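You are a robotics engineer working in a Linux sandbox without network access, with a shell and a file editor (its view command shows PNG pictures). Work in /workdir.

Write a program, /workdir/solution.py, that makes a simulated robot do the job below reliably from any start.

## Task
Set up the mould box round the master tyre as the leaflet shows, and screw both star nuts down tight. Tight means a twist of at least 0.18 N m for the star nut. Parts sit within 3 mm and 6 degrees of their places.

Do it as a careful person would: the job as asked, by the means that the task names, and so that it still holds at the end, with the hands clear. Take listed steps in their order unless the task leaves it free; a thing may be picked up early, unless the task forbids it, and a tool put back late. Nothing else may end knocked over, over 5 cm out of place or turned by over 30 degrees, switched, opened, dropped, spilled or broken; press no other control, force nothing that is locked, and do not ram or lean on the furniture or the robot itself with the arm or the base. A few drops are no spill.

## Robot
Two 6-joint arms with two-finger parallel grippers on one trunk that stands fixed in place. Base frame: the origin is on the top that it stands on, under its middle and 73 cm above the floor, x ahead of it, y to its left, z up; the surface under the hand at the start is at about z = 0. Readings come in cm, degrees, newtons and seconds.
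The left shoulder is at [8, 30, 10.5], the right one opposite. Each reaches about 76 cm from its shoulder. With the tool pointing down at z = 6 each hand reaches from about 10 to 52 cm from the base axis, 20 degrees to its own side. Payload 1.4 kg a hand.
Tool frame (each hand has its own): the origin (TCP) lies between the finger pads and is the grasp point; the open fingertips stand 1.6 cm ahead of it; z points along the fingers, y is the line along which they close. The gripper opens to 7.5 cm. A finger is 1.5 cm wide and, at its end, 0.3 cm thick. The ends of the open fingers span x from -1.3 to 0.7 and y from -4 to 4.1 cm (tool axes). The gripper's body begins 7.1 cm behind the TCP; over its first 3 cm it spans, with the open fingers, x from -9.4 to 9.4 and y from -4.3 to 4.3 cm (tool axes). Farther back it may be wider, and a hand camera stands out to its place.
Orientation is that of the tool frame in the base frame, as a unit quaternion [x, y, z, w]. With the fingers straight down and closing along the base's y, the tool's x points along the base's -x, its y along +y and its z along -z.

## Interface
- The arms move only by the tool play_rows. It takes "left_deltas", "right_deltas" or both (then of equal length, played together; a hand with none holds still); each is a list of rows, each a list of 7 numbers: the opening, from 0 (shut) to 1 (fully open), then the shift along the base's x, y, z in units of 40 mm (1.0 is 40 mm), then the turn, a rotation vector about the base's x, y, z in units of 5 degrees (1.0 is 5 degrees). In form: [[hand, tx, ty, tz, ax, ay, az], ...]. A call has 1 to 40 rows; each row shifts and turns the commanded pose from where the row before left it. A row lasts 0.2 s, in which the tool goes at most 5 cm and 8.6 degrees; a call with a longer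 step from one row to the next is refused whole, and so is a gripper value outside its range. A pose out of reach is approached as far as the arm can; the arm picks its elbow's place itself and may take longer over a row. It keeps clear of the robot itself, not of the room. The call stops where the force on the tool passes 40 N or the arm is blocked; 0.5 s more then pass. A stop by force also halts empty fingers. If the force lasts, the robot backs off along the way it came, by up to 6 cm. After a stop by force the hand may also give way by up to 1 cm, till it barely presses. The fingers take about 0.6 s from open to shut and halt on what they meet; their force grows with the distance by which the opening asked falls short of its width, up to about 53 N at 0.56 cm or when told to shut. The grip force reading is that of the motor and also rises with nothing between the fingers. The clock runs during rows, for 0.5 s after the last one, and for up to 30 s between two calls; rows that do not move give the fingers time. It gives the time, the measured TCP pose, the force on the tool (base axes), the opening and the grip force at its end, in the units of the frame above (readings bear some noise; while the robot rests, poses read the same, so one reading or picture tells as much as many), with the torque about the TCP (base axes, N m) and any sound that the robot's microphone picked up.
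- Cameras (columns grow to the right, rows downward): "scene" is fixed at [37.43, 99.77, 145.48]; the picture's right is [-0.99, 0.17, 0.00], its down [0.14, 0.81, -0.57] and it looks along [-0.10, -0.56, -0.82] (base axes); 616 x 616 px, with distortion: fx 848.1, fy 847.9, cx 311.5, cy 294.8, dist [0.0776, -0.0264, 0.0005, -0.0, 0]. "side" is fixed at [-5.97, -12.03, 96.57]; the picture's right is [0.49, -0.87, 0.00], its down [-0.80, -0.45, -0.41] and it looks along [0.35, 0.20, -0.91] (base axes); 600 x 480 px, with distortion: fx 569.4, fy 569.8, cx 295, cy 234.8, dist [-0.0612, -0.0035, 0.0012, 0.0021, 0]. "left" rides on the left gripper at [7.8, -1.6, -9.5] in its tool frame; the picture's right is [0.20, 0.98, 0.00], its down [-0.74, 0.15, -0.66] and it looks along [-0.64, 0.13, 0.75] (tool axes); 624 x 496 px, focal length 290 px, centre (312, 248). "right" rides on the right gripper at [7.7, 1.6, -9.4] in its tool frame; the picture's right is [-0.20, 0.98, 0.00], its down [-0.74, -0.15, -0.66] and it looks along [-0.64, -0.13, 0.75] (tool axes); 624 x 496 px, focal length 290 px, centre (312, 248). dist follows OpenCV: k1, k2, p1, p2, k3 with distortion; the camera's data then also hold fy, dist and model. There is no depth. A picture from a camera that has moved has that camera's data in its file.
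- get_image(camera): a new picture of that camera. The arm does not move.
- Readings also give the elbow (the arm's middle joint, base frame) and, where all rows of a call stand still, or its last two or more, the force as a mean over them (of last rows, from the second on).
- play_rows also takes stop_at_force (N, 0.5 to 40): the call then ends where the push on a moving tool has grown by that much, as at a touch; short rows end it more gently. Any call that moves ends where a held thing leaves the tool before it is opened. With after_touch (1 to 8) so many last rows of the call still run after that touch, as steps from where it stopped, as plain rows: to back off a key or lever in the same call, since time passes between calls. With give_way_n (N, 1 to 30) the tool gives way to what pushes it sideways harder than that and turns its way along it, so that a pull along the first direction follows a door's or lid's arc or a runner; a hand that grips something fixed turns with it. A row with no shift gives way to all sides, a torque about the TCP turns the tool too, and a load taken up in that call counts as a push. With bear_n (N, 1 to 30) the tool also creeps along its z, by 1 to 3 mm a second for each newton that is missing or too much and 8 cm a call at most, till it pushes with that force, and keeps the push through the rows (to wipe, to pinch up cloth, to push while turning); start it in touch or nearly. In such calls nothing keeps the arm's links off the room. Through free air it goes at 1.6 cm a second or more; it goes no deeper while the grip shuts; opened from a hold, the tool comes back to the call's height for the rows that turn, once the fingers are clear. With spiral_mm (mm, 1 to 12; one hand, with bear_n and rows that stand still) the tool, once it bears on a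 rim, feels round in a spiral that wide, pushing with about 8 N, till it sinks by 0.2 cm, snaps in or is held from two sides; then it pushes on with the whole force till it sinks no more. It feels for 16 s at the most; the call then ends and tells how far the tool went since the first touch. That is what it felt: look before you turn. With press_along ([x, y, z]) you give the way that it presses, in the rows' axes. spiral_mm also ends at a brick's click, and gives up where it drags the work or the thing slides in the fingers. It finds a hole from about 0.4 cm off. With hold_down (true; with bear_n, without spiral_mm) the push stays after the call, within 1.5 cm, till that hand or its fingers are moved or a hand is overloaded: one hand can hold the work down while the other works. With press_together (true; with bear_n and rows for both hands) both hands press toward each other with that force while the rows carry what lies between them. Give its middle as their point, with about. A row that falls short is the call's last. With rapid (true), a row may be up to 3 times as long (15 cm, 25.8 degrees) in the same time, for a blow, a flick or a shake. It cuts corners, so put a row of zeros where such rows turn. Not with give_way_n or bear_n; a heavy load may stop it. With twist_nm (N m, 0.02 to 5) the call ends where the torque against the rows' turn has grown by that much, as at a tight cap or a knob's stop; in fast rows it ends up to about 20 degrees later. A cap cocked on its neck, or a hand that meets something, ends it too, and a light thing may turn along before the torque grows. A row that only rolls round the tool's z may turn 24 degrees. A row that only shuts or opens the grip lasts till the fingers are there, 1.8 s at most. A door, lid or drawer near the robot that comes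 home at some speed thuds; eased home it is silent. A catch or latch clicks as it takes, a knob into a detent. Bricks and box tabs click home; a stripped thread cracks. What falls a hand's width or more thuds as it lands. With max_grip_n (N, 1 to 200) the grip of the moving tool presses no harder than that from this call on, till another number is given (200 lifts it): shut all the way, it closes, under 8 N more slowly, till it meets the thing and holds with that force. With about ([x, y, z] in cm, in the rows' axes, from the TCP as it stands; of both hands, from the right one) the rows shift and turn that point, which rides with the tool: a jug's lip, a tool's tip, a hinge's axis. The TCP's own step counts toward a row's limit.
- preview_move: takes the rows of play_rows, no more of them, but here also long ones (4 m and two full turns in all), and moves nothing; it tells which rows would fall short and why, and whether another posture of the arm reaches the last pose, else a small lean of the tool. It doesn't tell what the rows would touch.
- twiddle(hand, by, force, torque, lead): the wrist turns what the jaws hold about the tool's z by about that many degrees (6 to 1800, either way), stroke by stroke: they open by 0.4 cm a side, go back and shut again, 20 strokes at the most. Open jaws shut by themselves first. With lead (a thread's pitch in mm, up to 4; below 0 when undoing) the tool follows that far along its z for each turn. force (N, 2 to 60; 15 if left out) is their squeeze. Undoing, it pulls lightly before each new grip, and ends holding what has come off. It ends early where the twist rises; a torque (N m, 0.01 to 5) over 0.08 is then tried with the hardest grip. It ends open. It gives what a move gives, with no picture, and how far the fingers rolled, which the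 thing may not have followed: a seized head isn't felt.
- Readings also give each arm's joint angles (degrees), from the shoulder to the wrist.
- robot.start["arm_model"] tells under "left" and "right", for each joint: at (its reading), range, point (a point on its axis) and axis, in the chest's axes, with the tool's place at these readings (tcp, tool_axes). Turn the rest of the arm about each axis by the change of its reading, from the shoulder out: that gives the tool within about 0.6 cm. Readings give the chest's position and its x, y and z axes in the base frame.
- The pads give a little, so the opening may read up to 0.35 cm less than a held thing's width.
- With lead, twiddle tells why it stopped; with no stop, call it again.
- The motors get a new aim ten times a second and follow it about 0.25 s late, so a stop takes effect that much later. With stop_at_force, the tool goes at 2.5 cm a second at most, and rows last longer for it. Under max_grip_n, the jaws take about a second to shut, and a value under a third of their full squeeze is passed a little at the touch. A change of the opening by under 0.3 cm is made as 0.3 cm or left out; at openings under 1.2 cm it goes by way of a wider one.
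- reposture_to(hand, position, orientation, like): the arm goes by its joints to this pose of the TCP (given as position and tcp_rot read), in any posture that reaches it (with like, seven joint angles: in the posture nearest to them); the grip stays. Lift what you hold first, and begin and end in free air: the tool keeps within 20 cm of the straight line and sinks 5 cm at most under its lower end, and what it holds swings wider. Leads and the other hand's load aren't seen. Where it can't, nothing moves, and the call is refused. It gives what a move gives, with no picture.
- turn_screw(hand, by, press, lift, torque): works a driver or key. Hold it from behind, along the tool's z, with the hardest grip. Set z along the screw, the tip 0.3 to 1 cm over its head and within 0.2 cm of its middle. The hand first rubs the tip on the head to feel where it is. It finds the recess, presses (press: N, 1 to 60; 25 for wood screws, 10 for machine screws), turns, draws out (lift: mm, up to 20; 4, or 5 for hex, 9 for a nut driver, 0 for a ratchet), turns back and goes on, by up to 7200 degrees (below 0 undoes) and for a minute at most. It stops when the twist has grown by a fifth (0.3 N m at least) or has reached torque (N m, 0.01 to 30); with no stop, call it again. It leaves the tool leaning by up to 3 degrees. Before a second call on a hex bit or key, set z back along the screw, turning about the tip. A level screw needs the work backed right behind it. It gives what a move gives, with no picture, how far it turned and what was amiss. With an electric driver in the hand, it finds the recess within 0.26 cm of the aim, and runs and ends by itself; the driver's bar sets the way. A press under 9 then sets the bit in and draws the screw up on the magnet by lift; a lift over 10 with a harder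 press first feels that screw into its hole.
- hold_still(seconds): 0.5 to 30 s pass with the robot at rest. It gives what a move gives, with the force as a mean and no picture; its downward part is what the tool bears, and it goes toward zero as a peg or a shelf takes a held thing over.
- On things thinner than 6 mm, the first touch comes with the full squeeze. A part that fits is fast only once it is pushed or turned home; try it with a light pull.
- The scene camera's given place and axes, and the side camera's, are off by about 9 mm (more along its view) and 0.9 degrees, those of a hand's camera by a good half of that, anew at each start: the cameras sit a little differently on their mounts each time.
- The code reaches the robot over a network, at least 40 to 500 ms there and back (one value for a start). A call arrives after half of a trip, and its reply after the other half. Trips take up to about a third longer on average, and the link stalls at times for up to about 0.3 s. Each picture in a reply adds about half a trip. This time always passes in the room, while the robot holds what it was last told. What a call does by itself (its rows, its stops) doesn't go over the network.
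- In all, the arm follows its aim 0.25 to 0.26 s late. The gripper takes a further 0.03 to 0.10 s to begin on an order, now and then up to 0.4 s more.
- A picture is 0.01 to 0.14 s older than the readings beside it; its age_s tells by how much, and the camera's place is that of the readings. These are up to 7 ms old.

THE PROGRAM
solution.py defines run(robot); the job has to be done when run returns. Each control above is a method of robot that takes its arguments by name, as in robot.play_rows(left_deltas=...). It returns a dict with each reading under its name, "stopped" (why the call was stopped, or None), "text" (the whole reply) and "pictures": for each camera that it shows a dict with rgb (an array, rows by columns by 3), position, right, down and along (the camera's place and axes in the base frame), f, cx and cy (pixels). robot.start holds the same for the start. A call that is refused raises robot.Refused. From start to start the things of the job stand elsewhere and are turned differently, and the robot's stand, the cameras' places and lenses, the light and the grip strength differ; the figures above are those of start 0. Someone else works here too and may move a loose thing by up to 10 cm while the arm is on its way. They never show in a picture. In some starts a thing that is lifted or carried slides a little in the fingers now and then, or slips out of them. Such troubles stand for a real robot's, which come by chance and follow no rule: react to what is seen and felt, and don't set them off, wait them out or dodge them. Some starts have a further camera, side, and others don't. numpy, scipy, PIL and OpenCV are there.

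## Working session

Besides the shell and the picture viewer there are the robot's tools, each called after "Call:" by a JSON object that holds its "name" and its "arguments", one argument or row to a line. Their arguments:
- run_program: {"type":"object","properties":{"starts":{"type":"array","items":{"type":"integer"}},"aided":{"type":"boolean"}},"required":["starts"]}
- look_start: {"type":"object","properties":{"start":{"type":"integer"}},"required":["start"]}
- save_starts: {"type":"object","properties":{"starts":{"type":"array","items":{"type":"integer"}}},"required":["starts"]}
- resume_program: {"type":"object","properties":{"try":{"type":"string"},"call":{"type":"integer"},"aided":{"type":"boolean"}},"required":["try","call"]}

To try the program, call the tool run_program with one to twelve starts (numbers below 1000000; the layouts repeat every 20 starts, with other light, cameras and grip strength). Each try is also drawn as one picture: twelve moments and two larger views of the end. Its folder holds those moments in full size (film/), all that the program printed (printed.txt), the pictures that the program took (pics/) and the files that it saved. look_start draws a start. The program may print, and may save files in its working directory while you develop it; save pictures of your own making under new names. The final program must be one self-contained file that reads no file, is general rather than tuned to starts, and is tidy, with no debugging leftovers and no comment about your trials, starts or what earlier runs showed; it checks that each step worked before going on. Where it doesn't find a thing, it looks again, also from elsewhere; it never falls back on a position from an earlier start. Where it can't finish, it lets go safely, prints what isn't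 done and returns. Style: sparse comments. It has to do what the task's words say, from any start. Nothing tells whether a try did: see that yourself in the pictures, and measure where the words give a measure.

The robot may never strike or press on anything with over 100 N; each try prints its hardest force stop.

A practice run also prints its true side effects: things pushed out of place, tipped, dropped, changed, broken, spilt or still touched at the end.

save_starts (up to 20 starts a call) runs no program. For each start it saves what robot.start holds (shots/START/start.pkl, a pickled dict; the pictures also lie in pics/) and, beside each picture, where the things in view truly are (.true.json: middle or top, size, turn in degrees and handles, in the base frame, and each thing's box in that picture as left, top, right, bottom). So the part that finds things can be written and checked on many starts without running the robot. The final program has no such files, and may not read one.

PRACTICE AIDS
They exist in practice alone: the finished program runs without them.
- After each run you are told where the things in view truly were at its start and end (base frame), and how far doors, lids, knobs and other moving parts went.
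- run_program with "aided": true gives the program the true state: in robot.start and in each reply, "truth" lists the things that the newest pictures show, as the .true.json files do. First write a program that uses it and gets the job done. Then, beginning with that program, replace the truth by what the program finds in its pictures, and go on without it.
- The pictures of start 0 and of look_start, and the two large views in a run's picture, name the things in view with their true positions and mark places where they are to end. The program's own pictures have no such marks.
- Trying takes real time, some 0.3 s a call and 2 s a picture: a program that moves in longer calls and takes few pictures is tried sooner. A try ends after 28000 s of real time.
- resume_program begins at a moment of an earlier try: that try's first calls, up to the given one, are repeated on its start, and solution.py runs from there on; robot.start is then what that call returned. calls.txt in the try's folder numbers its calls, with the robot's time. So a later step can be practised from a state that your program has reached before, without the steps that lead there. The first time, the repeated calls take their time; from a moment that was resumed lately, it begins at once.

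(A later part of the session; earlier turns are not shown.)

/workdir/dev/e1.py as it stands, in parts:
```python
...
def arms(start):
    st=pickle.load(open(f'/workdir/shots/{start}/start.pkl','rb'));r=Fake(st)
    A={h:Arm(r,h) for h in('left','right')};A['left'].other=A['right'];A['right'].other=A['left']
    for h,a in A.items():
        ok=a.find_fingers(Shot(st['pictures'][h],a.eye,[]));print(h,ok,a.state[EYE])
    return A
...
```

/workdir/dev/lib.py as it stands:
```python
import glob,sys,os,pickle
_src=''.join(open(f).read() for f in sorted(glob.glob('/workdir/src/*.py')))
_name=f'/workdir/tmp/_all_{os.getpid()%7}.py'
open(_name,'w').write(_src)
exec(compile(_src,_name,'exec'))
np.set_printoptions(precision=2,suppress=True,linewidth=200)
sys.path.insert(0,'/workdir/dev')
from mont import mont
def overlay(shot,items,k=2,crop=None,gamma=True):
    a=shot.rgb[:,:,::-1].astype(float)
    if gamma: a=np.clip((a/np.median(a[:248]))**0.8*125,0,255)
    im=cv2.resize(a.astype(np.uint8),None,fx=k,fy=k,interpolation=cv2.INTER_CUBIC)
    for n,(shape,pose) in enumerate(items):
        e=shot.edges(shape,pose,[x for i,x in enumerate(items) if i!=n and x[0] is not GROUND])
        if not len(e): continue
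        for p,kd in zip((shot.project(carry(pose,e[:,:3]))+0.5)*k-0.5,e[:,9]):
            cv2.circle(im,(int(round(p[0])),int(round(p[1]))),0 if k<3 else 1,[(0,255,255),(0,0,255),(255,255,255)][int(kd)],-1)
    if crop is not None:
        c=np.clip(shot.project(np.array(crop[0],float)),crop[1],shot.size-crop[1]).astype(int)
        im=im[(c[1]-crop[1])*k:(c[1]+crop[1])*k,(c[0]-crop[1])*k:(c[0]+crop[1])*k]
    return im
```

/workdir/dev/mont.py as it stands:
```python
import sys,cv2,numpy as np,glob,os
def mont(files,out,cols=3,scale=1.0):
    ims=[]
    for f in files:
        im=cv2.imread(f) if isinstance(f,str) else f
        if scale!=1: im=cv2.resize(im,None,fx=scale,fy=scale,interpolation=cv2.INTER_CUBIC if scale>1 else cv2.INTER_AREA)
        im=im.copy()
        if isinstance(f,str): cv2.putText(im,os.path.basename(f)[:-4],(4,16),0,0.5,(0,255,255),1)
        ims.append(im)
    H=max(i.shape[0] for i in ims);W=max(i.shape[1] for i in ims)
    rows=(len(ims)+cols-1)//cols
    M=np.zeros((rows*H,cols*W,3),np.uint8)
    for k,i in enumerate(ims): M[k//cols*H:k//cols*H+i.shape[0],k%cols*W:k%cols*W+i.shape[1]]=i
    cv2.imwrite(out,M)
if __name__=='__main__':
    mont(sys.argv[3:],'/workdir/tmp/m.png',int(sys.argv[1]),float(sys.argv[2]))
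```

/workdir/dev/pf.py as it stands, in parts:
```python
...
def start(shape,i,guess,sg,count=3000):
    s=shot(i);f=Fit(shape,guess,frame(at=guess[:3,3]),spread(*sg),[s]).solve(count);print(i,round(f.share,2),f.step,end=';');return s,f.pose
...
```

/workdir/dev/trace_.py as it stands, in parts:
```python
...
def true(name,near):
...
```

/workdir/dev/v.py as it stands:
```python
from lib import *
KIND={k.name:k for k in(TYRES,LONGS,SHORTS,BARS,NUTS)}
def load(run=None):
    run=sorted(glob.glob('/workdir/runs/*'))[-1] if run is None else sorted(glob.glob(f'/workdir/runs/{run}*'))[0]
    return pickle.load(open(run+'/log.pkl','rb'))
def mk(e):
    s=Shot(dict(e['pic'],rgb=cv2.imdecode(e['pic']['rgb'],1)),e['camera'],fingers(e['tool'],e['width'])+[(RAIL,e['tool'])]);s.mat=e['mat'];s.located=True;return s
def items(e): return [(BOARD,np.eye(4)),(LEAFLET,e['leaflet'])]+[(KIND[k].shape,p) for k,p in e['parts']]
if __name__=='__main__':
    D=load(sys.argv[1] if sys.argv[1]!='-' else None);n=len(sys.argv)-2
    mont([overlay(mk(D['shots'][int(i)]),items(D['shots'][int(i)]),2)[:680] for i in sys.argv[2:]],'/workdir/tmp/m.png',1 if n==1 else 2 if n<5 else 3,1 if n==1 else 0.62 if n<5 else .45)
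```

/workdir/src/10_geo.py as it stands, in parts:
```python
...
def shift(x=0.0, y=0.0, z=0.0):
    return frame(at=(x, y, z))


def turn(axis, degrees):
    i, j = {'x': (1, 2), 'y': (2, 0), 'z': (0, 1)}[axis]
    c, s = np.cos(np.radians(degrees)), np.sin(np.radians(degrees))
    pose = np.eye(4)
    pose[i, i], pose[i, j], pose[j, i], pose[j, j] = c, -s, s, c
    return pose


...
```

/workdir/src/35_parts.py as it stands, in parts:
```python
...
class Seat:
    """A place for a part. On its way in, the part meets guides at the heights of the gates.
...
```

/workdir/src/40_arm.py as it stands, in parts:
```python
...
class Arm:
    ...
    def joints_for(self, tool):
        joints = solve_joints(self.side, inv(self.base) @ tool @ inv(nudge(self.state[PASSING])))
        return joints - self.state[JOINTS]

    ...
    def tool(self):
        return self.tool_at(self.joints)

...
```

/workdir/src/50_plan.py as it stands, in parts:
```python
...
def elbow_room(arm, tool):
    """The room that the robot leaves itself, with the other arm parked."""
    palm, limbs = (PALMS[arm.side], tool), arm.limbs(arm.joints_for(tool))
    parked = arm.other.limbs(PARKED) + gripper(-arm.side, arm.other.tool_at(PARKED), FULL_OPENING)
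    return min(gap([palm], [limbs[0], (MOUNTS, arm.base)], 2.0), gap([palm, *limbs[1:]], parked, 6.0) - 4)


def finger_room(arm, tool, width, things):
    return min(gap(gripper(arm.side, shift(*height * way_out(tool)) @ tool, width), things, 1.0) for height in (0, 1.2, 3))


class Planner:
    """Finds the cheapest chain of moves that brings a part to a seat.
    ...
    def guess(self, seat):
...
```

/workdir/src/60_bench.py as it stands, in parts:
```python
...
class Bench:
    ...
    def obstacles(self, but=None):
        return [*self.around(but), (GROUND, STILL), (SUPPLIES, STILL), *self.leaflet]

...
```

```bash
cd /workdir; wc -l runs/022*/log.txt; cat runs/022*/log.txt | cut -c1-190 | sed -n '/take long wall/,$p' | sed -n '9,125p'
```

```text
479 runs/022_start0/log.txt
 105  182s   push: stop at 0.07 (want -0.30) err (0.01 0.03 0.07 0.15 -0.10 0.06) [10.4s]
 108  187s  first_move: long wall left w0.6 lean0/0 -> (-3.70 0.00 4.30) yaw-90 tilt0.0 checks4 
 108  187s  take long wall
 110  190s   locate: True #27 sh0.54 n148/sh0.53 n145 (0.00 0.00 0.03 0.02 -0.11 -0.14) (9.05 22.00 3.33) yaw-90 tilt0.1 TRUE (9.00 22.00 3.30) yaw-90 tilt0 
 112  192s   locate: True #28 sh0.67 n188/sh0.68 n192 (-0.00 0.04 0.03 -0.01 0.07 0.15) (9.05 22.04 3.33) yaw-90 tilt0.1 TRUE (9.00 22.00 3.30) yaw-90 tilt0 
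 122  204s   check_hold: #29 sh0.81 n163/sh0.83 n168 (-0.03 -0.02 0.01 -0.26 -0.01 -0.15) (8.98 22.08 6.01) yaw-90 tilt0.5 TRUE (9.00 22.00 5.80) yaw-90 tilt1 
 122  204s  first_move: long wall left w0.6 lean0/0 -> (-3.70 0.00 4.30) yaw-90 tilt0.0 checks1 
 122  204s  place long wall
 124  210s   check_hold: #30 sh0.78 n157/sh0.79 n158 (-0.01 -0.02 0.01 -0.14 -0.12 -0.16) (-3.57 0.03 7.20) yaw-90 tilt0.2 TRUE (-3.50 0.00 7.00) yaw-90 tilt0 
 127  213s   check_hold: #31 sh0.81 n164/sh0.82 n164 (-0.00 -0.01 0.01 -0.22 -0.10 -0.22) (-3.74 0.07 5.93) yaw-90 tilt0.1 TRUE (-3.70 0.00 5.70) yaw-90 tilt0 
 136  223s   push: stop at 0.15 (want -0.30) err (0.04 -0.04 0.15 0.03 -0.09 -0.03) [5.0s]
 139  228s  inspect 
 143  235s      tyre #32,33 sh0.73 n197/sh0.74 n198  (-0.04 0.01 4.06) yaw0 tilt0.2 TRUE (0.00 0.00 4.10) yaw-93 tilt0
 143  235s      long wall #32,33 sh0.72 n421/sh0.75 n483  (3.73 0.02 4.34) yaw90 tilt0.2 TRUE (3.70 0.00 4.30) yaw90 tilt0
 143  235s      long wall #32,33 sh0.76 n552/sh0.76 n555  (-3.73 -0.00 4.30) yaw90 tilt0.2 TRUE (-3.70 0.00 4.30) yaw-90 tilt0
 143  235s  first_move: short wall left w0.6 lean40/40 -> (0.00 5.30 4.30) yaw0 tilt0.0 checks93 
 143  235s  take short wall
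 145  241s   look: #34 left False v0.19 sh0.00 n32 st1 
 145  241s   locate: True #34 sh0.82 n102/sh0.79 n127 (-0.23 -0.71 0.11 0.02 0.12 -0.55) (2.32 -31.21 3.41) yaw-91 tilt0.1 TRUE (2.50 -30.50 3.30) yaw-90 tilt0 
 145  241s  first_move: short wall left w0.6 lean40/40 -> (0.00 5.30 4.30) yaw0 tilt0.0 checks92 
 145  241s  take short wall
 147  243s   look: #35 left False v0.19 sh0.00 n25 st1 
 147  243s   locate: True #35 sh0.86 n111/sh0.87 n116 (0.04 -0.23 0.08 -0.07 0.03 -0.28) (2.36 -31.44 3.38) yaw-91 tilt0.1 TRUE (2.50 -30.50 3.30) yaw-90 tilt0 
 149  245s   look: #36 left False v0.19 sh0.00 n16 st1 
 149  245s   locate: True #36 sh0.87 n135/sh0.90 n147 (0.02 -0.20 0.07 -0.07 0.14 -0.23) (2.38 -31.63 3.37) yaw-91 tilt0.2 TRUE (2.50 -30.50 3.30) yaw-90 tilt0 
 164  264s   look: #37 left False v0.19 sh0.00 n29 st1 
 164  264s   check_hold: #37 sh0.31 n37/sh0.72 n88 LOOSE(0.31 0.04 -0.50 -0.10 -1.37 0.50) (2.52 -31.08 6.49) yaw-91 tilt1.4 TRUE (2.50 -30.50 6.50) yaw-91 tilt0 
 164  264s  first_move: short wall left w0.6 lean39/39 -> (0.00 5.30 4.30) yaw0 tilt0.0 checks1 
 164  264s  place short wall
 166  269s   check_hold: #38 sh0.84 n103/sh0.91 n103 (-0.00 0.04 -0.01 -0.15 -0.01 0.33) (-0.37 5.08 10.87) yaw-1 tilt0.4 TRUE (-0.80 5.00 11.20) yaw0 tilt2 
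 170  273s   check_hold: #39 sh0.75 n96/sh0.78 n96 (0.00 0.04 -0.01 -0.09 0.03 0.35) (-0.03 5.42 9.73) yaw0 tilt0.2 TRUE (-0.40 5.40 10.00) yaw1 tilt1 
 178  282s   push: stop at 4.47 (want 4.45) err (0.28 -0.11 4.49 -0.44 -1.02 0.10) [10.2s]
 178  282s   push: stop at 4.47 (want 1.70) err (0.28 -0.11 4.49 -0.44 -1.02 0.10) 
 178  282s   push: stop at 4.47 (want -0.30) err (0.28 -0.11 4.49 -0.44 -1.02 0.10) 
Trouble: the short wall does not go into its place
 179  284s  first_move: short wall left w0.6 lean39/39 -> (0.00 5.30 4.30) yaw0 tilt0.0 checks1 
 179  284s  place short wall
 181  286s   check_hold: #40 sh0.89 n112/sh0.93 n110 (0.00 0.04 -0.00 -0.07 -0.01 0.39) (-0.09 5.40 10.69) yaw-0 tilt0.2 TRUE (-0.50 5.30 11.00) yaw0 tilt1 
 185  290s   check_hold: #41 sh0.74 n94/sh0.80 n98 (-0.00 0.04 -0.01 -0.10 -0.03 0.40) (-0.07 5.24 10.01) yaw-0 tilt0.2 TRUE (-0.50 5.20 10.30) yaw0 tilt1 
 200  306s   push: stop at 4.49 (want 4.45) err (0.27 -0.06 4.51 -0.26 -1.09 -0.03) [14.2s]
 200  306s   push: stop at 4.49 (want 1.70) err (0.27 -0.06 4.51 -0.26 -1.09 -0.03) 
 200  306s   push: stop at 4.49 (want -0.30) err (0.27 -0.06 4.51 -0.26 -1.09 -0.03) 
Trouble: the short wall does not go into its place
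 201  308s  first_move: short wall left w0.6 lean39/39 -> (0.00 5.30 4.30) yaw0 tilt0.0 checks20 
 201  308s  place short wall
 203  310s   check_hold: #42 sh0.84 n105/sh0.91 n108 (0.00 0.04 -0.01 -0.06 -0.00 0.39) (-0.14 5.28 10.76) yaw-0 tilt0.1 TRUE (-0.60 5.20 11.00) yaw0 tilt1 
 208  315s   check_hold: #43 sh0.76 n97/sh0.79 n94 (0.00 0.04 -0.00 -0.09 -0.01 0.42) (-0.02 5.27 9.90) yaw0 tilt0.2 TRUE (-0.40 5.20 10.20) yaw0 tilt1 
 216  325s   push: stop at 4.50 (want 1.70) err (0.49 -0.10 4.53 -0.45 -1.64 0.10) [4.8s]
 216  325s   push: stop at 4.50 (want -0.30) err (0.49 -0.10 4.53 -0.45 -1.64 0.10) 
Trouble: the short wall does not go into its place
 217  327s  first_move: short wall left w0.6 lean39/39 -> (2.55 -30.50 3.30) yaw-90 tilt0.0 checks95 
 217  327s  place short wall
 219  333s   look: #44 left False v0.18 sh0.00 n15 st0 
 219  333s   check_hold: #44 sh0.77 n101/sh0.78 n102 (0.01 0.04 -0.01 0.01 -0.00 0.51) (2.71 -30.43 6.44) yaw-89 tilt0.8 TRUE (2.90 -29.80 6.30) yaw-89 tilt3 
 223  337s   look: #45 left False v0.18 sh0.00 n15 st1 
 223  337s   check_hold: #45 sh0.56 n77/sh0.68 n86 (0.00 0.04 -0.01 -0.05 -0.00 0.57) (2.51 -30.46 5.87) yaw-90 tilt0.2 TRUE (2.70 -29.90 5.70) yaw-89 tilt2 
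 230  345s   push: stop at 2.00 (want 1.40) err (0.10 -0.02 2.01 0.26 -0.44 -0.14) 
 232  347s   look: #46 left False v0.18 sh0.00 n20 st0 
 232  347s   check_hold: #46 sh0.64 n84/sh0.72 n93 (0.00 0.04 -0.01 -0.02 0.01 0.58) (2.53 -30.56 6.15) yaw-90 tilt0.3 TRUE (2.70 -30.00 6.10) yaw-89 tilt1 
 242  359s   push: stop at 1.94 (want 1.40) err (0.03 -0.03 1.94 0.16 -0.15 -0.19) 
 244  360s   look: #47 left False v0.18 sh0.00 n29 st4 
 244  360s   check_hold: #47 sh0.62 n81/sh0.71 n91 (-0.01 0.04 -0.01 -0.06 -0.00 0.55) (2.57 -30.51 5.84) yaw-90 tilt0.1 TRUE (2.70 -30.00 5.70) yaw-89 tilt2 
 248  366s   push: stop at 2.41 (want 1.40) err (0.08 0.02 2.42 0.15 -0.33 -0.07) 
 250  367s   look: #48 left False v0.18 sh0.00 n22 st1 
 250  367s   check_hold: #48 sh0.76 n95/sh0.75 n101 (0.01 0.04 -0.02 0.05 0.03 0.39) (2.56 -30.68 6.36) yaw-90 tilt0.2 TRUE (2.70 -30.10 6.30) yaw-89 tilt1 
 259  377s   push: stop at 1.83 (want 1.40) err (0.11 -0.04 1.84 0.04 -0.48 -0.25) [9.2s]
 261  379s   look: #49 left False v0.18 sh0.00 n19 st1 
 261  379s   check_hold: #49 sh0.57 n78/sh0.76 n107 LOOSE(0.26 -0.00 0.06 0.29 6.41 -0.22) (2.30 -29.92 5.31) yaw-90 tilt6.7 TRUE (2.50 -29.70 5.50) yaw-89 tilt2 
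 270  389s   push: stop at 1.86 (want 1.40) err (0.14 -0.10 1.87 0.08 -0.68 -0.02) [6.4s]
 272  391s   look: #50 left False v0.18 sh0.00 n17 st0 
 272  391s   check_hold: #50 sh0.48 n68/sh0.93 n126 LOOSE(-0.23 0.01 -0.32 -0.11 -3.99 0.06) (2.75 -30.62 6.70) yaw-90 tilt4.2 TRUE (2.90 -30.30 6.40) yaw-90 tilt5 
 285  406s   push: stop at 2.00 (want 1.40) err (0.09 0.09 2.00 0.28 -0.63 0.04) 
 294  416s   push: stop at 0.26 (want -0.30) err (0.15 0.01 0.26 0.24 -0.57 -0.06) [13.0s]
 297  420s  first_move: short wall left w0.6 lean40/40 -> (0.00 5.30 4.30) yaw0 tilt0.0 checks93 
 297  420s  take short wall
 299  422s   look: #51 left False v0.18 sh0.00 n27 st0 
 299  422s   locate: True #51 sh0.79 n118/sh0.82 n131 (0.10 -0.52 0.12 -0.05 0.10 -0.66) (2.66 -31.17 3.42) yaw-91 tilt0.1 TRUE (2.60 -30.40 3.30) yaw-90 tilt0 
 301  424s   look: #52 left False v0.18 sh0.00 n27 st2 
 301  424s   locate: True #52 sh0.74 n114/sh0.90 n138 LOOSE(-0.09 0.23 0.22 -1.38 0.03 0.16) (2.57 -30.94 3.63) yaw-91 tilt1.4 TRUE (2.60 -30.40 3.30) yaw-90 tilt0 
 312  438s   look: #53 left False v0.18 sh0.00 n25 st2 
 312  438s   check_hold: #53 sh0.79 n88/sh0.62 n86 (-0.03 0.03 -0.03 0.03 0.10 0.46) (2.51 -30.92 6.78) yaw-91 tilt1.3 TRUE (2.50 -30.40 6.40) yaw-90 tilt0 
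 312  438s  first_move: short wall left w0.6 lean42/40 -> (0.00 5.30 4.30) yaw0 tilt0.0 checks1 
 312  438s  place short wall
 314  444s   check_hold: #54 sh0.87 n92/sh0.88 n106 (0.03 0.03 -0.01 0.09 0.06 0.31) (-0.19 5.18 11.46) yaw-1 tilt0.3 TRUE (-0.60 5.10 11.50) yaw0 tilt1 
 317  447s   check_hold: #55 sh0.79 n89/sh0.65 n86 (-0.01 0.03 -0.02 -0.04 0.07 0.29) (0.04 5.34 9.94) yaw0 tilt0.2 TRUE (-0.30 5.30 10.00) yaw1 tilt1 
 333  465s   push: stop at 1.78 (want 1.70) err (0.18 -0.06 1.80 -0.29 -0.62 0.18) [21.3s]
 334  465s   check_hold: #56 sh0.60 n25/sh0.71 n37 (-0.01 0.01 -0.01 0.02 0.01 0.06) (0.12 5.26 6.12) yaw0 tilt0.9 TRUE (-0.20 5.20 6.10) yaw1 tilt1 
 347  480s   push: stop at 1.10 (want 0.45) err (0.15 -0.07 1.11 -0.43 -0.51 0.11) 
 349  482s   check_hold: #57 sh0.71 n24/sh0.65 n41 (0.00 0.02 -0.01 0.03 0.00 0.09) (0.16 5.31 5.71) yaw0 tilt0.5 TRUE (-0.20 5.30 5.70) yaw1 tilt0 
 352  486s   push: stop at 1.37 (want 0.45) err (0.13 -0.03 1.38 -0.31 -0.44 0.12) 
 354  487s   check_hold: #58 sh0.60 n26/sh0.50 n26 (0.00 0.01 -0.00 0.02 0.00 0.06) (0.08 5.34 6.09) yaw0 tilt0.1 TRUE (-0.30 5.30 6.10) yaw0 tilt1 
 367  502s   push: stop at 0.95 (want 0.45) err (0.07 -0.02 0.95 -0.38 -0.15 0.04) 
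 369  503s   check_hold: #59 sh0.65 n27/sh0.59 n36 (0.00 0.01 -0.00 0.02 0.00 0.06) (0.11 5.39 5.99) yaw0 tilt0.0 TRUE (-0.30 5.40 6.00) yaw1 tilt1 
 373  508s   push: stop at 1.53 (want 0.45) err (0.17 -0.04 1.55 -0.13 -0.74 0.33) 
 375  510s   check_hold: #60 sh0.58 n26/sh0.59 n37 (0.00 0.02 -0.00 0.03 -0.00 0.05) (0.02 5.29 6.23) yaw0 tilt0.5 TRUE (-0.30 5.30 6.20) yaw1 tilt0 
 380  516s   push: stop at 1.57 (want 0.45) err (0.11 -0.14 1.58 -0.50 -0.50 -0.08) 
 382  517s   check_hold: #61 sh0.64 n28/sh0.60 n39 (0.01 0.01 0.00 0.02 -0.01 0.04) (0.05 5.32 6.07) yaw-0 tilt0.5 TRUE (-0.30 5.30 6.10) yaw0 tilt0 
 395  532s   push: stop at 1.04 (want 0.45) err (0.10 -0.07 1.04 -0.18 -0.25 0.02) 
 399  537s   push: stop at 1.07 (want -0.30) err (0.13 -0.16 1.08 -0.43 -0.62 0.03) [7.1s]
Trouble: the short wall does not go into its place
 400  541s  first_move: short wall left w0.6 lean42/41 -> (0.00 5.30 4.30) yaw0 tilt0.0 checks1 
 400  541s  place short wall
 402  542s   check_hold: #62 sh0.82 n92/sh0.80 n95 (0.02 0.03 -0.01 -0.02 0.04 0.24) (-0.30 5.25 10.80) yaw-1 tilt0.9 TRUE (-0.70 5.20 10.90) yaw0 tilt1 
 406  546s   check_hold: #63 sh0.79 n89/sh0.80 n96 (0.00 0.03 -0.01 -0.04 0.04 0.25) (-0.06 5.20 9.96) yaw-0 tilt0.3 TRUE (-0.40 5.20 10.00) yaw0 tilt1 
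 422  564s   push: stop at 4.76 (want 4.45) err (0.16 -0.13 4.78 -0.43 -0.79 -0.20) [10.5s]
 424  566s   check_hold: #64 sh0.70 n81/sh0.73 n88 (0.01 0.03 -0.01 -0.03 0.06 0.20) (-0.08 5.37 9.71) yaw-0 tilt0.2 TRUE (-0.40 5.30 9.70) yaw0 tilt0 
 431  574s   push: stop at 4.76 (want 4.45) err (0.17 -0.14 4.78 -0.30 -0.60 -0.01) [5.1s]
 433  576s   check_hold: #65 sh0.77 n88/sh0.78 n93 (-0.00 0.02 -0.01 -0.08 0.02 0.19) (-0.01 5.37 9.96) yaw0 tilt0.2 TRUE (-0.30 5.30 10.00) yaw0 tilt0 
 440  584s   push: stop at 4.76 (want 4.45) err (0.10 -0.02 4.77 0.03 -0.23 -0.09) [4.0s]
 442  586s   check_hold: #66 sh0.78 n88/sh0.76 n92 (0.01 0.02 -0.01 -0.06 0.04 0.21) (0.14 5.21 9.99) yaw-0 tilt0.1 TRUE (-0.20 5.20 10.00) yaw0 tilt0 
 449  594s   push: stop at 4.78 (want 4.45) err (0.15 -0.05 4.79 0.12 -0.29 0.25) 
 451  596s   check_hold: #67 sh0.78 n88/sh0.77 n91 (0.00 0.02 -0.00 -0.12 0.01 0.16) (-0.15 5.35 9.98) yaw0 tilt0.1 TRUE (-0.50 5.30 10.00) yaw1 tilt0 
 461  607s   push: stop at 4.77 (want 4.45) err (0.11 -0.07 4.78 -0.30 -0.29 -0.03) [4.6s]
 463  609s   check_hold: #68 sh0.78 n88/sh0.77 n89 (0.01 0.02 -0.00 -0.05 0.03 0.19) (-0.12 5.44 10.00) yaw-0 tilt0.1 TRUE (-0.40 5.40 10.00) yaw0 tilt0 
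 470  617s   push: stop at 4.77 (want 4.45) err (0.04 -0.05 4.78 -0.11 -0.25 -0.10) [4.5s]
 475  623s   push: stop at 4.78 (want -0.30) err (0.20 -0.09 4.80 -0.38 -0.62 0.27) [5.8s]
Trouble: the short wall does not go into its place
```

```bash
cd /workdir; cat runs/022*/log.txt | cut -c1-170 | awk '$1>475 || /Trouble|stroke/' | grep -v "look: \|push: \|check_hold\|locate\|place short\|take short" | sed -n '6,110p'
```

```text
 476  625s  first_move: short wall left w0.6 lean42/41 -> (0.00 5.30 4.30) yaw0 tilt0.0 checks3 
Trouble: the short wall does not go into its place
 543  700s  first_move: short wall left w0.6 lean42/41 -> (2.55 -30.50 3.30) yaw-90 tilt0.0 checks95 
 545  705s  first_move: short wall left w0.6 lean43/42 -> (0.00 5.30 4.30) yaw0 tilt0.0 checks69 
 547  711s  first_move: short wall left w0.6 lean45/44 -> (0.00 5.30 4.30) yaw0 tilt0.0 checks14 
Trouble: the short wall does not go into its place
 621  794s  first_move: short wall left w0.6 lean45/44 -> (2.55 -30.50 3.30) yaw-90 tilt0.0 checks94 
Trouble: the short wall does not go into its place
 696  882s  first_move: short wall left w0.6 lean46/44 -> (0.00 5.30 4.30) yaw0 tilt0.0 checks9 
Trouble: the short wall does not go into its place
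 763  960s  first_move: short wall left w0.6 lean46/44 -> (2.55 -30.50 3.30) yaw-90 tilt0.0 checks96 
Trouble: the short wall does not go into its place
 818 1026s  first_move: short wall left w0.6 lean47/45 -> (0.00 5.30 4.30) yaw0 tilt0.0 checks6 
Trouble: the short wall does not go into its place
 849 1065s  first_move: short wall left w0.6 lean47/45 -> (2.55 -30.50 3.30) yaw-90 tilt0.0 checks96 
Trouble: the short wall does not go into its place
 920 1149s  first_move: short wall left w0.6 lean47/45 -> (0.00 5.30 4.30) yaw0 tilt0.0 checks16 
 954 1190s  first_move: short wall right w0.6 lean20/20 -> (0.00 -5.30 4.30) yaw0 tilt0.0 checks116 
 969 1214s  first_move: short wall right w0.6 lean20/20 -> (0.00 -5.30 4.30) yaw0 tilt0.0 checks1 
1022 1279s  inspect 
1026 1286s      tyre #126,127 sh0.51 n160/sh0.51 n159  (-0.03 -0.02 4.05) yaw0 tilt0.0 TRUE (-0.10 0.00 4.10) yaw-93 tilt0
1026 1286s      long wall #126,127 sh0.76 n451/sh0.77 n453  (3.72 0.02 4.33) yaw90 tilt0.1 TRUE (3.70 0.00 4.30) yaw90 tilt0
1026 1286s      long wall #126,127 sh0.73 n404/sh0.73 n399  (-3.70 0.03 4.31) yaw90 tilt0.2 TRUE (-3.80 0.00 4.30) yaw-90 tilt0
1026 1286s      short wall #126,127 sh0.81 n228/sh0.78 n209  (0.04 5.28 4.31) yaw0 tilt0.2 TRUE (0.00 5.30 4.30) yaw0 tilt0
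1026 1286s      short wall #126,127 sh0.62 n220/sh0.65 n233  (0.07 -5.29 4.31) yaw0 tilt0.1 TRUE (-0.10 -5.30 4.30) yaw180 tilt0
1026 1286s  first_move: bar right w3.8 lean20/20 -> (0.00 0.00 6.70) yaw90 tilt0.0 checks4 
1026 1286s  take bar
1039 1306s  first_move: bar right w3.8 lean20/20 -> (0.00 0.00 6.70) yaw90 tilt0.0 checks1 
1039 1306s  place bar
1060 1335s  inspect 
1065 1347s      tyre #133,134 sh0.75 n53/sh0.80 n55  (-0.05 -0.02 4.05) yaw0 tilt0.0 TRUE (-0.10 0.00 4.10) yaw-93 tilt0
1065 1347s      long wall #133,134 sh0.69 n308/sh0.74 n389  (3.72 0.00 4.33) yaw90 tilt0.1 TRUE (3.70 0.00 4.30) yaw90 tilt0
1065 1347s      long wall #133,134 sh0.64 n436/sh0.63 n422  (-3.70 -0.02 4.27) yaw90 tilt0.3 TRUE (-3.80 0.00 4.30) yaw-90 tilt0
1065 1347s      short wall #133,134 sh0.72 n70/sh0.76 n87  (0.03 5.28 4.33) yaw0 tilt0.1 TRUE (0.00 5.30 4.30) yaw0 tilt0
1065 1347s      short wall #133,134 sh0.49 n93/sh0.53 n105  (-0.06 -5.29 4.29) yaw-0 tilt0.2 TRUE (-0.10 -5.30 4.30) yaw180 tilt0
1065 1347s      bar #133,134 sh0.88 n499/sh0.88 n500  (-0.01 -0.07 6.74) yaw90 tilt0.2 TRUE (-0.10 -0.10 6.75) yaw90 tilt0
1065 1347s  first_move: nut left w2.4 lean10/10 -> (0.00 7.20 8.90) yaw-120 tilt0.0 checks3 
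1065 1347s  take nut
1078 1366s  first_move: nut left w2.4 lean10/10 -> (0.00 7.20 8.90) yaw-100 tilt0.0 checks4 
1078 1366s  place nut
1098 1392s  first_move: nut right w2.4 lean20/20 -> (0.00 -7.20 8.90) yaw-40 tilt0.0 checks11 
1098 1392s  take nut
1113 1413s  first_move: nut right w2.4 lean20/20 -> (0.00 -7.20 8.90) yaw-60 tilt0.0 checks4 
1113 1413s  place nut
1138 1444s  screw (0.00 7.20 8.90) yaw0 tilt0.0(False,)
1138 1444s   plan_strokes: left lean0 360..125 
1141 1453s   measure_nut: #145 0.65 -101 TRUE (0.00 7.20 8.90) yaw50 tilt0 
1147 1459s   measure_nut: #146 0.66 -101 TRUE (0.00 7.20 8.90) yaw50 tilt0 
stroke 0.66 318.9774807802966 125 125.54537047879666 None [0.12, 0.16, 0.06] 
1154 1473s   measure_nut: #147 0.58 67 TRUE (0.00 7.20 8.80) yaw-144 tilt0 
stroke 0.58 306.78288059812803 125 126.25816082718859 None [-0.24, -0.22, 0.08] 
1162 1492s   measure_nut: #148 0.52 -113 TRUE (0.00 7.20 8.80) yaw36 tilt0 
stroke 0.52 306.6240178040541 125 125.64769897016274 None [0.02, -0.01, 0.05] 
1169 1509s   measure_nut: #149 0.47 66 TRUE (0.00 7.20 8.70) yaw-145 tilt0 
stroke 0.47 306.38826011081846 125 126.14168679892467 None [0.03, 0.02, 0.07] 
1175 1526s   measure_nut: #150 0.43 -114 TRUE (0.00 7.20 8.70) yaw36 tilt0 
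stroke 0.43 305.96080230923184 125 126.49638029443275 None [-0.42, -0.36, 0.05] 
1181 1542s   measure_nut: #151 0.37 68 TRUE (0.00 7.20 8.60) yaw-144 tilt0 
stroke 0.37 307.58442578729847 125 125.61785868773092 None [-0.1, -0.02, 0.07] 
1188 1559s   measure_nut: #152 0.32 -114 TRUE (0.00 7.20 8.60) yaw34 tilt0 
stroke 0.32 306.0674185452291 125 126.12607131477967 None [-0.09, 0.13, 0.06] 
1195 1576s   measure_nut: #153 0.27 67 TRUE (0.00 7.20 8.50) yaw-145 tilt0 
stroke 0.27 306.7052236950744 125 126.2311508009754 None [-0.27, -0.42, 0.1] 
1201 1592s   measure_nut: #154 0.21 -113 TRUE (0.00 7.20 8.50) yaw35 tilt0 
stroke 0.21 306.8881312599141 125 126.22651841750061 None [-0.21, -0.33, 0.03] 
1207 1610s   measure_nut: #155 0.12 66 TRUE (0.00 7.20 8.40) yaw-144 tilt0 
1210 1615s  screw (0.00 -7.20 8.90) yaw0 tilt0.0(True,)
1210 1615s   plan_strokes: left lean10 315..130 
1212 1623s   measure_nut: #156 0.60 -60 TRUE (-0.10 -7.20 8.90) yaw-30 tilt0 
1219 1630s   measure_nut: #157 0.59 -60 TRUE (-0.10 -7.20 8.90) yaw-30 tilt0 
stroke 0.59 300.4932898955093 130 130.45816263573852 None [-0.05, -0.34, 0.07] 
1228 1645s   measure_nut: #158 0.58 130 TRUE (0.00 -7.20 8.80) yaw160 tilt0 
stroke 0.58 310.0798946540832 130 130.84539846063595 None [-0.03, -0.08, 0.07] 
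1234 1663s   measure_nut: #159 0.52 -49 TRUE (0.00 -7.20 8.80) yaw-19 tilt0 
stroke 0.52 310.63255651257947 130 130.6855148801166 None [0.21, 0.28, 0.08] 
1245 1685s   measure_nut: #160 0.49 131 TRUE (0.00 -7.20 8.70) yaw161 tilt0 
stroke 0.49 310.9783854781613 130 130.9118429754293 None [0.2, 0.07, 0.05] 
1251 1701s   measure_nut: #161 0.43 -49 TRUE (0.00 -7.20 8.70) yaw-19 tilt0 
stroke 0.43 311.10186554889316 130 130.6548611671733 None [-0.04, -0.07, 0.06] 
1259 1720s   measure_nut: #162 0.38 130 TRUE (0.00 -7.20 8.60) yaw160 tilt0 
stroke 0.38 310.11000120612357 130 130.78381816571095 None [0.1, 0.22, 0.08] 
1265 1736s   measure_nut: #163 0.32 -49 TRUE (0.00 -7.20 8.60) yaw-19 tilt0 
stroke 0.32 310.59148942301465 130 130.76707810984914 None [-0.12, -0.03, 0.07] 
1271 1753s   measure_nut: #164 0.26 131 TRUE (0.00 -7.20 8.50) yaw161 tilt0 
stroke 0.26 310.51881924053555 130 130.93335504860346 None [0.25, 0.3, 0.05] 
1279 1771s   measure_nut: #165 0.23 -49 TRUE (0.00 -7.20 8.50) yaw-19 tilt0 
   >> 1283 stopped in row 10 (left hand): the torque grew by the amount asked; the commanded pose is now the measured one
stroke 0.23 310.86751360141886 130 252.68871602855265 stopped in row 10 (left hand): the torque grew by the amount asked; the commanded pose is now the measured one [0.06
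1290 1791s   measure_nut: #166 0.22 -107 TRUE (0.00 -7.20 8.40) yaw-77 tilt0 
stroke 0.22 312.7305112247431 130 130.66810835467405 None [-0.01, -0.1, 0.07] 
1297 1806s   measure_nut: #167 0.15 71 TRUE (0.00 -7.20 8.40) yaw101 tilt0 
stroke 0.15 310.67992546444265 130 130.87535576599035 None [-0.2, -0.31, 0.02] 
1306 1832s   measure_nut: #168 0.11 -110 TRUE (0.00 -7.20 8.30) yaw-79 tilt0 
stroke 0.11 310.3449569394316 130 130.65036352766302 None [-0.16, -0.24, 0.08] 
1315 1859s   measure_nut: #169 0.05 71 TRUE (0.10 -7.20 8.30) yaw101 tilt0 
   >> 1320 stopped in row 6 (left hand): the torque grew by the amount asked; the commanded pose is now the measured one
stroke 0.05 311.33763713493926 130 186.06857625140788 stopped in row 6 (left hand): the torque grew by the amount asked; the commanded pose is now the measured one [-0.02
1329 1890s  screw (0.00 7.20 8.90) yaw0 tilt0.0(True,)
1329 1890s   plan_strokes: left lean0 360..125 
1331 1896s   measure_nut: #170 0.23 65 TRUE (0.00 7.20 8.40) yaw-144 tilt0 
1337 1902s   measure_nut: #171 0.24 64 TRUE (0.00 7.20 8.40) yaw-144 tilt0 
stroke 0.24 304.3903477351285 125 126.01132514886262 None [-0.45, -0.31, 0.13] 
1345 1919s   measure_nut: #172 0.13 -112 TRUE (0.00 7.20 8.40) yaw37 tilt0 
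stroke 0.13 307.90168774696497 125 126.7338455857556 None [-0.2, 0.02, 0.21] 
1353 1946s   measure_nut: #173 -0.01 66 TRUE (0.10 7.20 8.30) yaw-143 tilt0 
```

```bash
cd /workdir; cat runs/022*/log.txt | sed 's/stopped in row \([0-9]*\) (.*measured one/STOP\1/' | cut -c1-170 | grep -v "look: \|>>" | tail -42; cat > dev/t2.py <<'E'
from v import *
D=load('022')
L=D['log']
for n in list(range(1279,1290))+list(range(1315,1328)):
    k,a,r=L[n-1]
    if k=='get_image': continue
    R=Rotation.from_quat(r['left_tcp_rot']).as_matrix()
    print(n,len(a['left_deltas']),a.get('twist_nm',''),'%.1f'%np.degrees(np.arctan2(R[1,1],R[0,1])),np.array(r['left_position']),np.array(r['left_wrist_torque']),np.array(r['left_force']),r['left_gripper_width'],r['left_gripper_force'])
E
cd dev; python t2.py
```

```text
1265 1736s   measure_nut: #163 0.32 -49 TRUE (0.00 -7.20 8.60) yaw-19 tilt0 
stroke 0.32 310.59148942301465 130 130.76707810984914 None [-0.12, -0.03, 0.07] 
1271 1753s   measure_nut: #164 0.26 131 TRUE (0.00 -7.20 8.50) yaw161 tilt0 
stroke 0.26 310.51881924053555 130 130.93335504860346 None [0.25, 0.3, 0.05] 
1279 1771s   measure_nut: #165 0.23 -49 TRUE (0.00 -7.20 8.50) yaw-19 tilt0 
stroke 0.23 310.86751360141886 130 252.68871602855265 STOP10 [0.06, 0.09, -0.11] -0.060000000000000005
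1290 1791s   measure_nut: #166 0.22 -107 TRUE (0.00 -7.20 8.40) yaw-77 tilt0 
stroke 0.22 312.7305112247431 130 130.66810835467405 None [-0.01, -0.1, 0.07] 
1297 1806s   measure_nut: #167 0.15 71 TRUE (0.00 -7.20 8.40) yaw101 tilt0 
stroke 0.15 310.67992546444265 130 130.87535576599035 None [-0.2, -0.31, 0.02] 
1306 1832s   measure_nut: #168 0.11 -110 TRUE (0.00 -7.20 8.30) yaw-79 tilt0 
stroke 0.11 310.3449569394316 130 130.65036352766302 None [-0.16, -0.24, 0.08] 
1315 1859s   measure_nut: #169 0.05 71 TRUE (0.10 -7.20 8.30) yaw101 tilt0 
stroke 0.05 311.33763713493926 130 186.06857625140788 STOP6 [-0.02, -0.22, -0.12] -0.08750000000000001
1329 1890s  screw (0.00 7.20 8.90) yaw0 tilt0.0(True,)
1329 1890s   plan_strokes: left lean0 360..125 
1331 1896s   measure_nut: #170 0.23 65 TRUE (0.00 7.20 8.40) yaw-144 tilt0 
1337 1902s   measure_nut: #171 0.24 64 TRUE (0.00 7.20 8.40) yaw-144 tilt0 
stroke 0.24 304.3903477351285 125 126.01132514886262 None [-0.45, -0.31, 0.13] 
1345 1919s   measure_nut: #172 0.13 -112 TRUE (0.00 7.20 8.40) yaw37 tilt0 
stroke 0.13 307.90168774696497 125 126.7338455857556 None [-0.2, 0.02, 0.21] 
1353 1946s   measure_nut: #173 -0.01 66 TRUE (0.10 7.20 8.30) yaw-143 tilt0 
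stroke -0.01 305.6657427394342 125 136.01139344915998 STOP21 [0.3, 0.14, -0.08] -0.045
1366 1978s  screw (0.00 -7.20 8.90) yaw0 tilt0.0(True,)
1366 1978s   plan_strokes: left lean10 -45..-230 
Trouble: the nut on the stud was not seen
1369 1986s  inspect 
1373 1994s      tyre #176,177 sh0.61 n47/sh0.90 n64 LOOSE (-0.26 -0.11 4.11) yaw0 tilt1.1 TRUE (-0.30 -0.10 4.10) yaw-97 tilt0
1373 1994s      long wall #176,177 sh0.66 n328/sh0.76 n387  (3.57 -0.20 4.27) yaw88 tilt1.6 TRUE (3.50 -0.30 4.30) yaw86 tilt0
1373 1994s      long wall #176,177 sh0.31 n199/sh0.72 n470 LOOSE (-3.88 0.15 4.29) yaw86 tilt0.2 TRUE (-3.90 0.10 4.30) yaw-94 tilt0
1373 1994s      short wall #176,177 sh0.55 n75/sh0.57 n98  (-0.06 5.28 4.33) yaw-1 tilt0.1 TRUE (0.20 5.20 4.30) yaw-3 tilt0
1373 1994s      short wall #176,177 sh0.27 n58/sh0.36 n73  (-0.03 -5.25 4.25) yaw-0 tilt0.2 TRUE (-0.60 -5.40 4.30) yaw176 tilt0
1373 1994s      bar #176,177 sh0.49 n293/sh0.90 n414 LOOSE (-0.11 -0.16 6.69) yaw86 tilt0.4 TRUE (-0.20 -0.20 6.75) yaw86 tilt0
1373 1994s      nut #176,177 sh0.87 n190/sh0.86 n190  (0.25 7.11 8.24) yaw-103 tilt0.2 TRUE (0.20 7.10 8.30) yaw47 tilt0
1373 1994s      nut #176,177 sh0.17 n44/sh0.92 n190 LOOSE (-0.65 -7.25 8.25) yaw-57 tilt0.8 TRUE (-0.70 -7.30 8.30) yaw-27 tilt0
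1373 1994s  straighten (-3.70 0.00 4.30) yaw90 tilt0.0
1373 1994s   first_move: long wall left w0.6 lean20/20 -> (-3.70 0.00 4.30) yaw-90 tilt0.0 checks141 
1387 2013s  find short wall
Trouble: STOP16
1419 2090s  find short wall
Trouble: the short wall was not found
1500 2302s  END real 3311s
1280 24  130.3 [31.12  3.62  9.83] [-0.03  0.   -0.05] [-3.6  3.5 -2.1] 4.26 0.0
1281 1  130.3 [31.2   3.57  9.88] [0.   0.01 0.  ] [-1.2  0.7 -0.8] 4.26 0.0
1282 1  130.4 [31.2   3.57  9.87] [ 0.   -0.04 -0.01] [-0.2 -1.  -0.5] 2.36 52.5
1283 24 0.3 71.9 [31.28  3.74  9.87] [ 0.06  0.09 -0.11] [ 1.5 -2.1  1.7] 2.36 52.9
1284 1  71.9 [31.28  3.73  9.86] [ 0.16 -0.01 -0.09] [ 0.5 -1.   0.3] 2.36 52.8
1285 1  71.9 [31.28  3.73  9.86] [ 0.16  0.02 -0.06] [ 0.7 -0.7  0.3] 2.36 52.8
1286 1  71.9 [31.28  3.73  9.86] [ 0.14 -0.05 -0.05] [ 0.1 -0.6  0.8] 2.36 53.5
1287 1  71.9 [31.28  3.73  9.86] [ 0.11 -0.01 -0.04] [-0.4 -0.8  1. ] 2.36 52.8
1288 1  71.9 [31.28  3.73  9.86] [ 0.14 -0.03 -0.05] [ 1.  -0.3  0.8] 2.36 53.2
1289 1  71.9 [31.27  3.72  9.86] [-0.01  0.02 -0.04] [ 0.3 -0.1  0.5] 4.26 0.2
1316 24  130.4 [31.3   3.38  9.5 ] [-0.06 -0.02 -0.03] [-4.   2.4 -1.6] 4.26 0.0
1317 1  130.4 [31.17  3.42  9.56] [-0.03  0.   -0.01] [ 0.6 -1.3  0.8] 4.26 0.0
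1318 1  130.6 [31.12  3.44  9.56] [ 0.08  0.17 -0.04] [ 2.5 -1.4  0.7] 2.36 53.6
1319 40 0.3 18.3 [31.26  3.83  9.48] [ 0.2  -0.2   0.39] [ 1.6 -4.  -0.3] 2.36 53.1
1320 22 0.3 5.2 [31.32  3.91  9.45] [-0.02 -0.22 -0.12] [ 0.3  0.2 -0.1] 2.36 52.9
1321 1  5.2 [31.32  3.91  9.45] [-0.18 -0.33 -0.1 ] [-0.8  0.3 -0.6] 2.36 53.6
1322 1  5.2 [31.32  3.91  9.45] [-0.1  -0.29 -0.09] [ 0.3  1.  -0.1] 2.36 52.9
1323 1  5.4 [31.33  3.91  9.45] [-0.2  -0.35 -0.08] [ 0.1  0.1 -0.2] 2.36 52.8
1324 1  5.4 [31.33  3.91  9.46] [-0.16 -0.34 -0.08] [-1.4  1.   0.1] 2.36 53.0
1325 1  5.4 [31.34  3.91  9.46] [-0.13 -0.39 -0.08] [ 0.2  0.6 -0.4] 2.36 53.0
1326 1  5.5 [31.32  3.89  9.46] [ 0.   -0.02 -0.03] [-0.6  1.3 -0.9] 4.26 0.0
1327 1  5.5 [31.32  3.89  9.46] [-0.01 -0.01 -0.03] [-1.4  1.  -0.4] 4.26 0.1
```

```bash
cd /workdir; grep -n "STOP\|stopped in row 16" runs/022*/log.txt | cut -c1-250; grep -A12 "954 1190s" runs/022*/log.txt | cut -c1-180; cat > dev/off.py <<'E'
from lib import *
import json,time
class Fake:
    class Refused(Exception): pass
    def __init__(s,n): s.start=pickle.load(open(f'/workdir/shots/{n}/start.pkl','rb'))
def things(n):
    out={}
    for f in glob.glob(f'/workdir/shots/{n}/pics/*.true.json'):
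        j=json.load(open(f));j=j if isinstance(j,list) else j['things']
        for t in j: out[(t['name'],tuple(np.round(t['centre'],0)))]=t
    return list(out.values())
def bench(n):
    job=Job(Fake(n));T=things(n)
    c=np.array([t for t in T if 'project board' in t['name']][0]['centre'])*(1,1,0)
    for a in job.arms: a.state[:3]=-c;a.joints=PARKED.copy();a.parked=True
    for p in job.parts[:4]:
        cand=[t for t in T if p.kind.name in t['name']]
        if not cand: continue
        t=cand[0];T.remove(t)
        p.pose=shift(*(np.array(t['centre'])-c-(0,0,1.25*(p.kind is BARS))))@turn('z',t['yaw']+30*(p.kind is NUTS))
    t=[t for t in T if 'leaflet' in t['name']]
    if t: job.leaflet=[(LEAFLET,shift(*(np.array(t[0]['centre'])-c)[:2])@turn('z',t[0]['yaw']+90)@shift(-9.65))]
    return job
def lean(tool): return np.degrees(np.arccos(np.clip(-tool[2,2],-1,1)))*np.sign(-tool[2,0]+1e-9)
E
cd dev; cat > t3.py <<'E'
from off import *
job=bench(0)
for s,p in zip(job.seats[:3],[job.parts[0],job.parts[4],job.parts[5]]): s.part=p;p.pose=s.pose
seat=job.seats[3];part=job.parts[6]
pl=Planner(job.arms,part,job.obstacles(part))
src=Seat(part.kind,part.pose)
ca,cb=pl.guess(src),pl.guess(seat)
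arm=job.arms[1]
for g,gr in enumerate(pl.grasps[:273]):
    if abs(gr.pose[2,3]-1.9)<0.5 and abs(lean(gr.pose))<41 and gr.cost<1.1 and np.isfinite(cb[:,1,g].min()):
        v=cb[:,1,g].argmin();tool=seat.variants[v]@gr.pose
        print(gr.pose[:3,3],'%.0f'%lean(gr.pose),'take %.1f put %.1f'%(ca[:,1,g].min(),cb[v,1,g]),'fr %.2f el %.2f'%(finger_room(arm,tool,1.3,pl.things),elbow_room(arm,tool)),arm.joints_for(tool).round())
E
python t3.py | head -40
```

```text
428:   >> 1419 the right forearm leant on something, up to 41 N | hardest press of base, trunk or arm so far: 41 N | stops so far: 1 | stopped in row 16 (right hand): the arm was blocked (forearm on something outside); the commanded pose is now the m
429:Trouble: stopped in row 16 (right hand): the arm was blocked (forearm on something outside); the commanded pose is now the measured one
 954 1190s  first_move: short wall right w0.6 lean20/20 -> (0.00 -5.30 4.30) yaw0 tilt0.0 checks116 
 954 1190s  take short wall
 957 1200s   locate: True #119 sh0.76 n175/sh0.79 n181 (0.01 0.03 -0.00 0.07 0.06 0.06) (9.06 -30.47 3.30) yaw90 tilt0.1 TRUE (9.00 -30.50 3.30) yaw-90 tilt0 
 959 1202s   locate: True #120 sh0.72 n105/sh0.77 n119 (0.01 0.12 0.03 0.01 -0.17 0.04) (9.07 -30.35 3.33) yaw90 tilt0.2 TRUE (9.00 -30.50 3.30) yaw-90 tilt0 
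 969 1214s   check_hold: #121 sh0.65 n78/sh0.70 n84 (0.02 -0.01 0.01 0.10 -0.00 -0.04) (8.90 -30.40 6.08) yaw90 tilt0.4 TRUE (8.80 -30.50 6.10) yaw-90 tilt1 
 969 1214s  first_move: short wall right w0.6 lean20/20 -> (0.00 -5.30 4.30) yaw0 tilt0.0 checks1 
 969 1214s  place short wall
 971 1223s   check_hold: #122 sh0.80 n96/sh0.78 n94 (0.04 -0.01 0.01 -0.10 0.01 -0.00) (0.27 -5.12 11.11) yaw0 tilt0.7 TRUE (0.10 -5.10 11.20) yaw-180 tilt1 
 973 1225s   check_hold: #123 sh0.89 n92/sh0.88 n93 (0.00 -0.02 0.00 0.17 -0.03 0.27) (0.08 -5.40 9.96) yaw-0 tilt0.5 TRUE (-0.10 -5.40 10.00) yaw-180 tilt1 
 981 1234s   push: stop at 4.69 (want 4.45) err (0.02 -0.03 4.71 0.56 -0.38 -0.14) [5.9s]
 983 1236s   check_hold: #124 sh0.87 n86/sh0.82 n77 (0.00 -0.02 0.00 0.19 -0.03 0.35) (-0.10 -5.28 10.05) yaw-0 tilt0.4 TRUE (-0.30 -5.20 10.10) yaw-180 tilt0 
1007 1261s   check_hold: #125 sh0.49 n43/sh0.44 n41 (0.00 -0.01 -0.00 -0.04 -0.01 0.00) (-0.07 -5.22 6.01) yaw0 tilt0.6 TRUE (-0.20 -5.20 6.10) yaw-179 tilt1 
1019 1275s   push: stop at -0.12 (want -0.30) err (0.03 0.00 -0.12 -0.16 -0.06 -0.07) [7.5s]
1022 1279s  inspect 
[0.68 0.   1.81] -40 take 2.0 put 2.3 fr -0.53 el 1.08 [  77.   46.   71.   53.  129. -107.]
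[0.53 0.   1.91] -30 take 1.2 put 1.6 fr -0.53 el 1.81 [  75.   46.   64.   61.  119. -108.]
[-0.68  0.    1.81] 40 take 2.0 put 2.6 fr 0.05 el 2.00 [ 69.  47.  56.  61. 127.  64.]
[0.68 0.   2.21] -40 take 2.3 put 2.6 fr -0.53 el 1.08 [  77.   45.   71.   53.  129. -107.]
[0.53 0.   2.31] -30 take 1.5 put 1.9 fr -0.35 el 1.77 [  75.   46.   63.   62.  119. -108.]
[-0.68  0.    2.21] 40 take 2.3 put 3.2 fr 0.17 el 2.00 [ 69.  47.  55.  62. 127.  64.]
[1.48 0.   1.81] -40 take 2.2 put 2.5 fr -0.53 el -0.26 [  78.   45.   72.   53.  129. -105.]
[1.33 0.   1.91] -30 take 1.4 put 1.7 fr -0.45 el 1.95 [  76.   46.   65.   61.  119. -107.]
[0.12 0.   1.81] 40 take 2.2 put 2.9 fr -0.17 el 2.00 [ 68.  48.  54.  60. 127.  63.]
[1.48 0.   2.21] -40 take 2.5 put 2.8 fr -0.45 el 0.08 [  78.   45.   71.   54.  129. -105.]
[1.33 0.   2.31] -30 take 1.7 put 2.1 fr -0.23 el 1.89 [  76.   46.   64.   62.  119. -107.]
[0.12 0.   2.21] 40 take 2.5 put 4.4 fr -0.04 el 2.00 [ 68.  48.  53.  61. 127.  63.]
[-0.12  0.    1.81] -40 take 2.2 put 2.6 fr -0.50 el 2.00 [  76.   46.   71.   52.  129. -108.]
[-0.27  0.    1.91] -30 take 1.4 put 1.8 fr -0.53 el 2.00 [  74.   47.   63.   61.  119. -109.]
[-1.48  0.    1.81] 40 take 2.2 put 2.7 fr 0.21 el 2.00 [ 70.  47.  57.  61. 127.  65.]
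[-0.12  0.    2.21] -40 take 2.5 put 2.9 fr -0.53 el 2.00 [  76.   46.   70.   53.  129. -108.]
[-0.27  0.    2.31] -30 take 1.7 put 2.1 fr -0.27 el 2.00 [  74.   47.   63.   61.  119. -109.]
[-1.48  0.    2.21] 40 take 2.5 put 3.3 fr 0.30 el 2.00 [ 70.  47.  56.  62. 127.  65.]
[2.08 0.   1.81] -40 take 2.4 put 2.6 fr -0.44 el -0.53 [  79.   45.   72.   54.  129. -105.]
[1.93 0.   1.91] -30 take 1.6 put 1.9 fr -0.27 el 2.00 [  76.   46.   65.   61.  119. -106.]
[0.72 0.   1.81] 40 take 2.3 put 3.5 fr -0.32 el 2.00 [ 68.  49.  53.  60. 127.  62.]
[-0.72  0.    1.81] -40 take 2.3 put 2.8 fr -0.23 el 2.00 [  75.   46.   71.   52.  128. -109.]
[-0.87  0.    1.91] -30 take 1.6 put 2.1 fr -0.53 el 2.00 [  73.   47.   63.   60.  119. -109.]
[-2.08  0.    1.81] 40 take 2.4 put 2.9 fr 0.09 el 2.00 [ 71.  46.  57.  61. 127.  66.]
[2.73 0.   1.81] -40 take 2.5 put 2.7 fr -0.22 el -0.72 [  80.   45.   72.   54.  129. -104.]
[2.58 0.   1.91] -30 take 1.8 put 2.0 fr -0.28 el 1.79 [  77.   45.   66.   61.  119. -105.]
[-1.37  0.    1.81] -40 take 2.5 put 3.0 fr -0.65 el 2.00 [  75.   46.   70.   51.  128. -110.]
[-1.52  0.    1.91] -30 take 1.7 put 2.3 fr -0.41 el 2.00 [  72.   48.   62.   60.  118. -110.]
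[-2.73  0.    1.81] 40 take 2.6 put 3.0 fr -0.21 el 2.00 [ 72.  46.  58.  61. 128.  67.]
```

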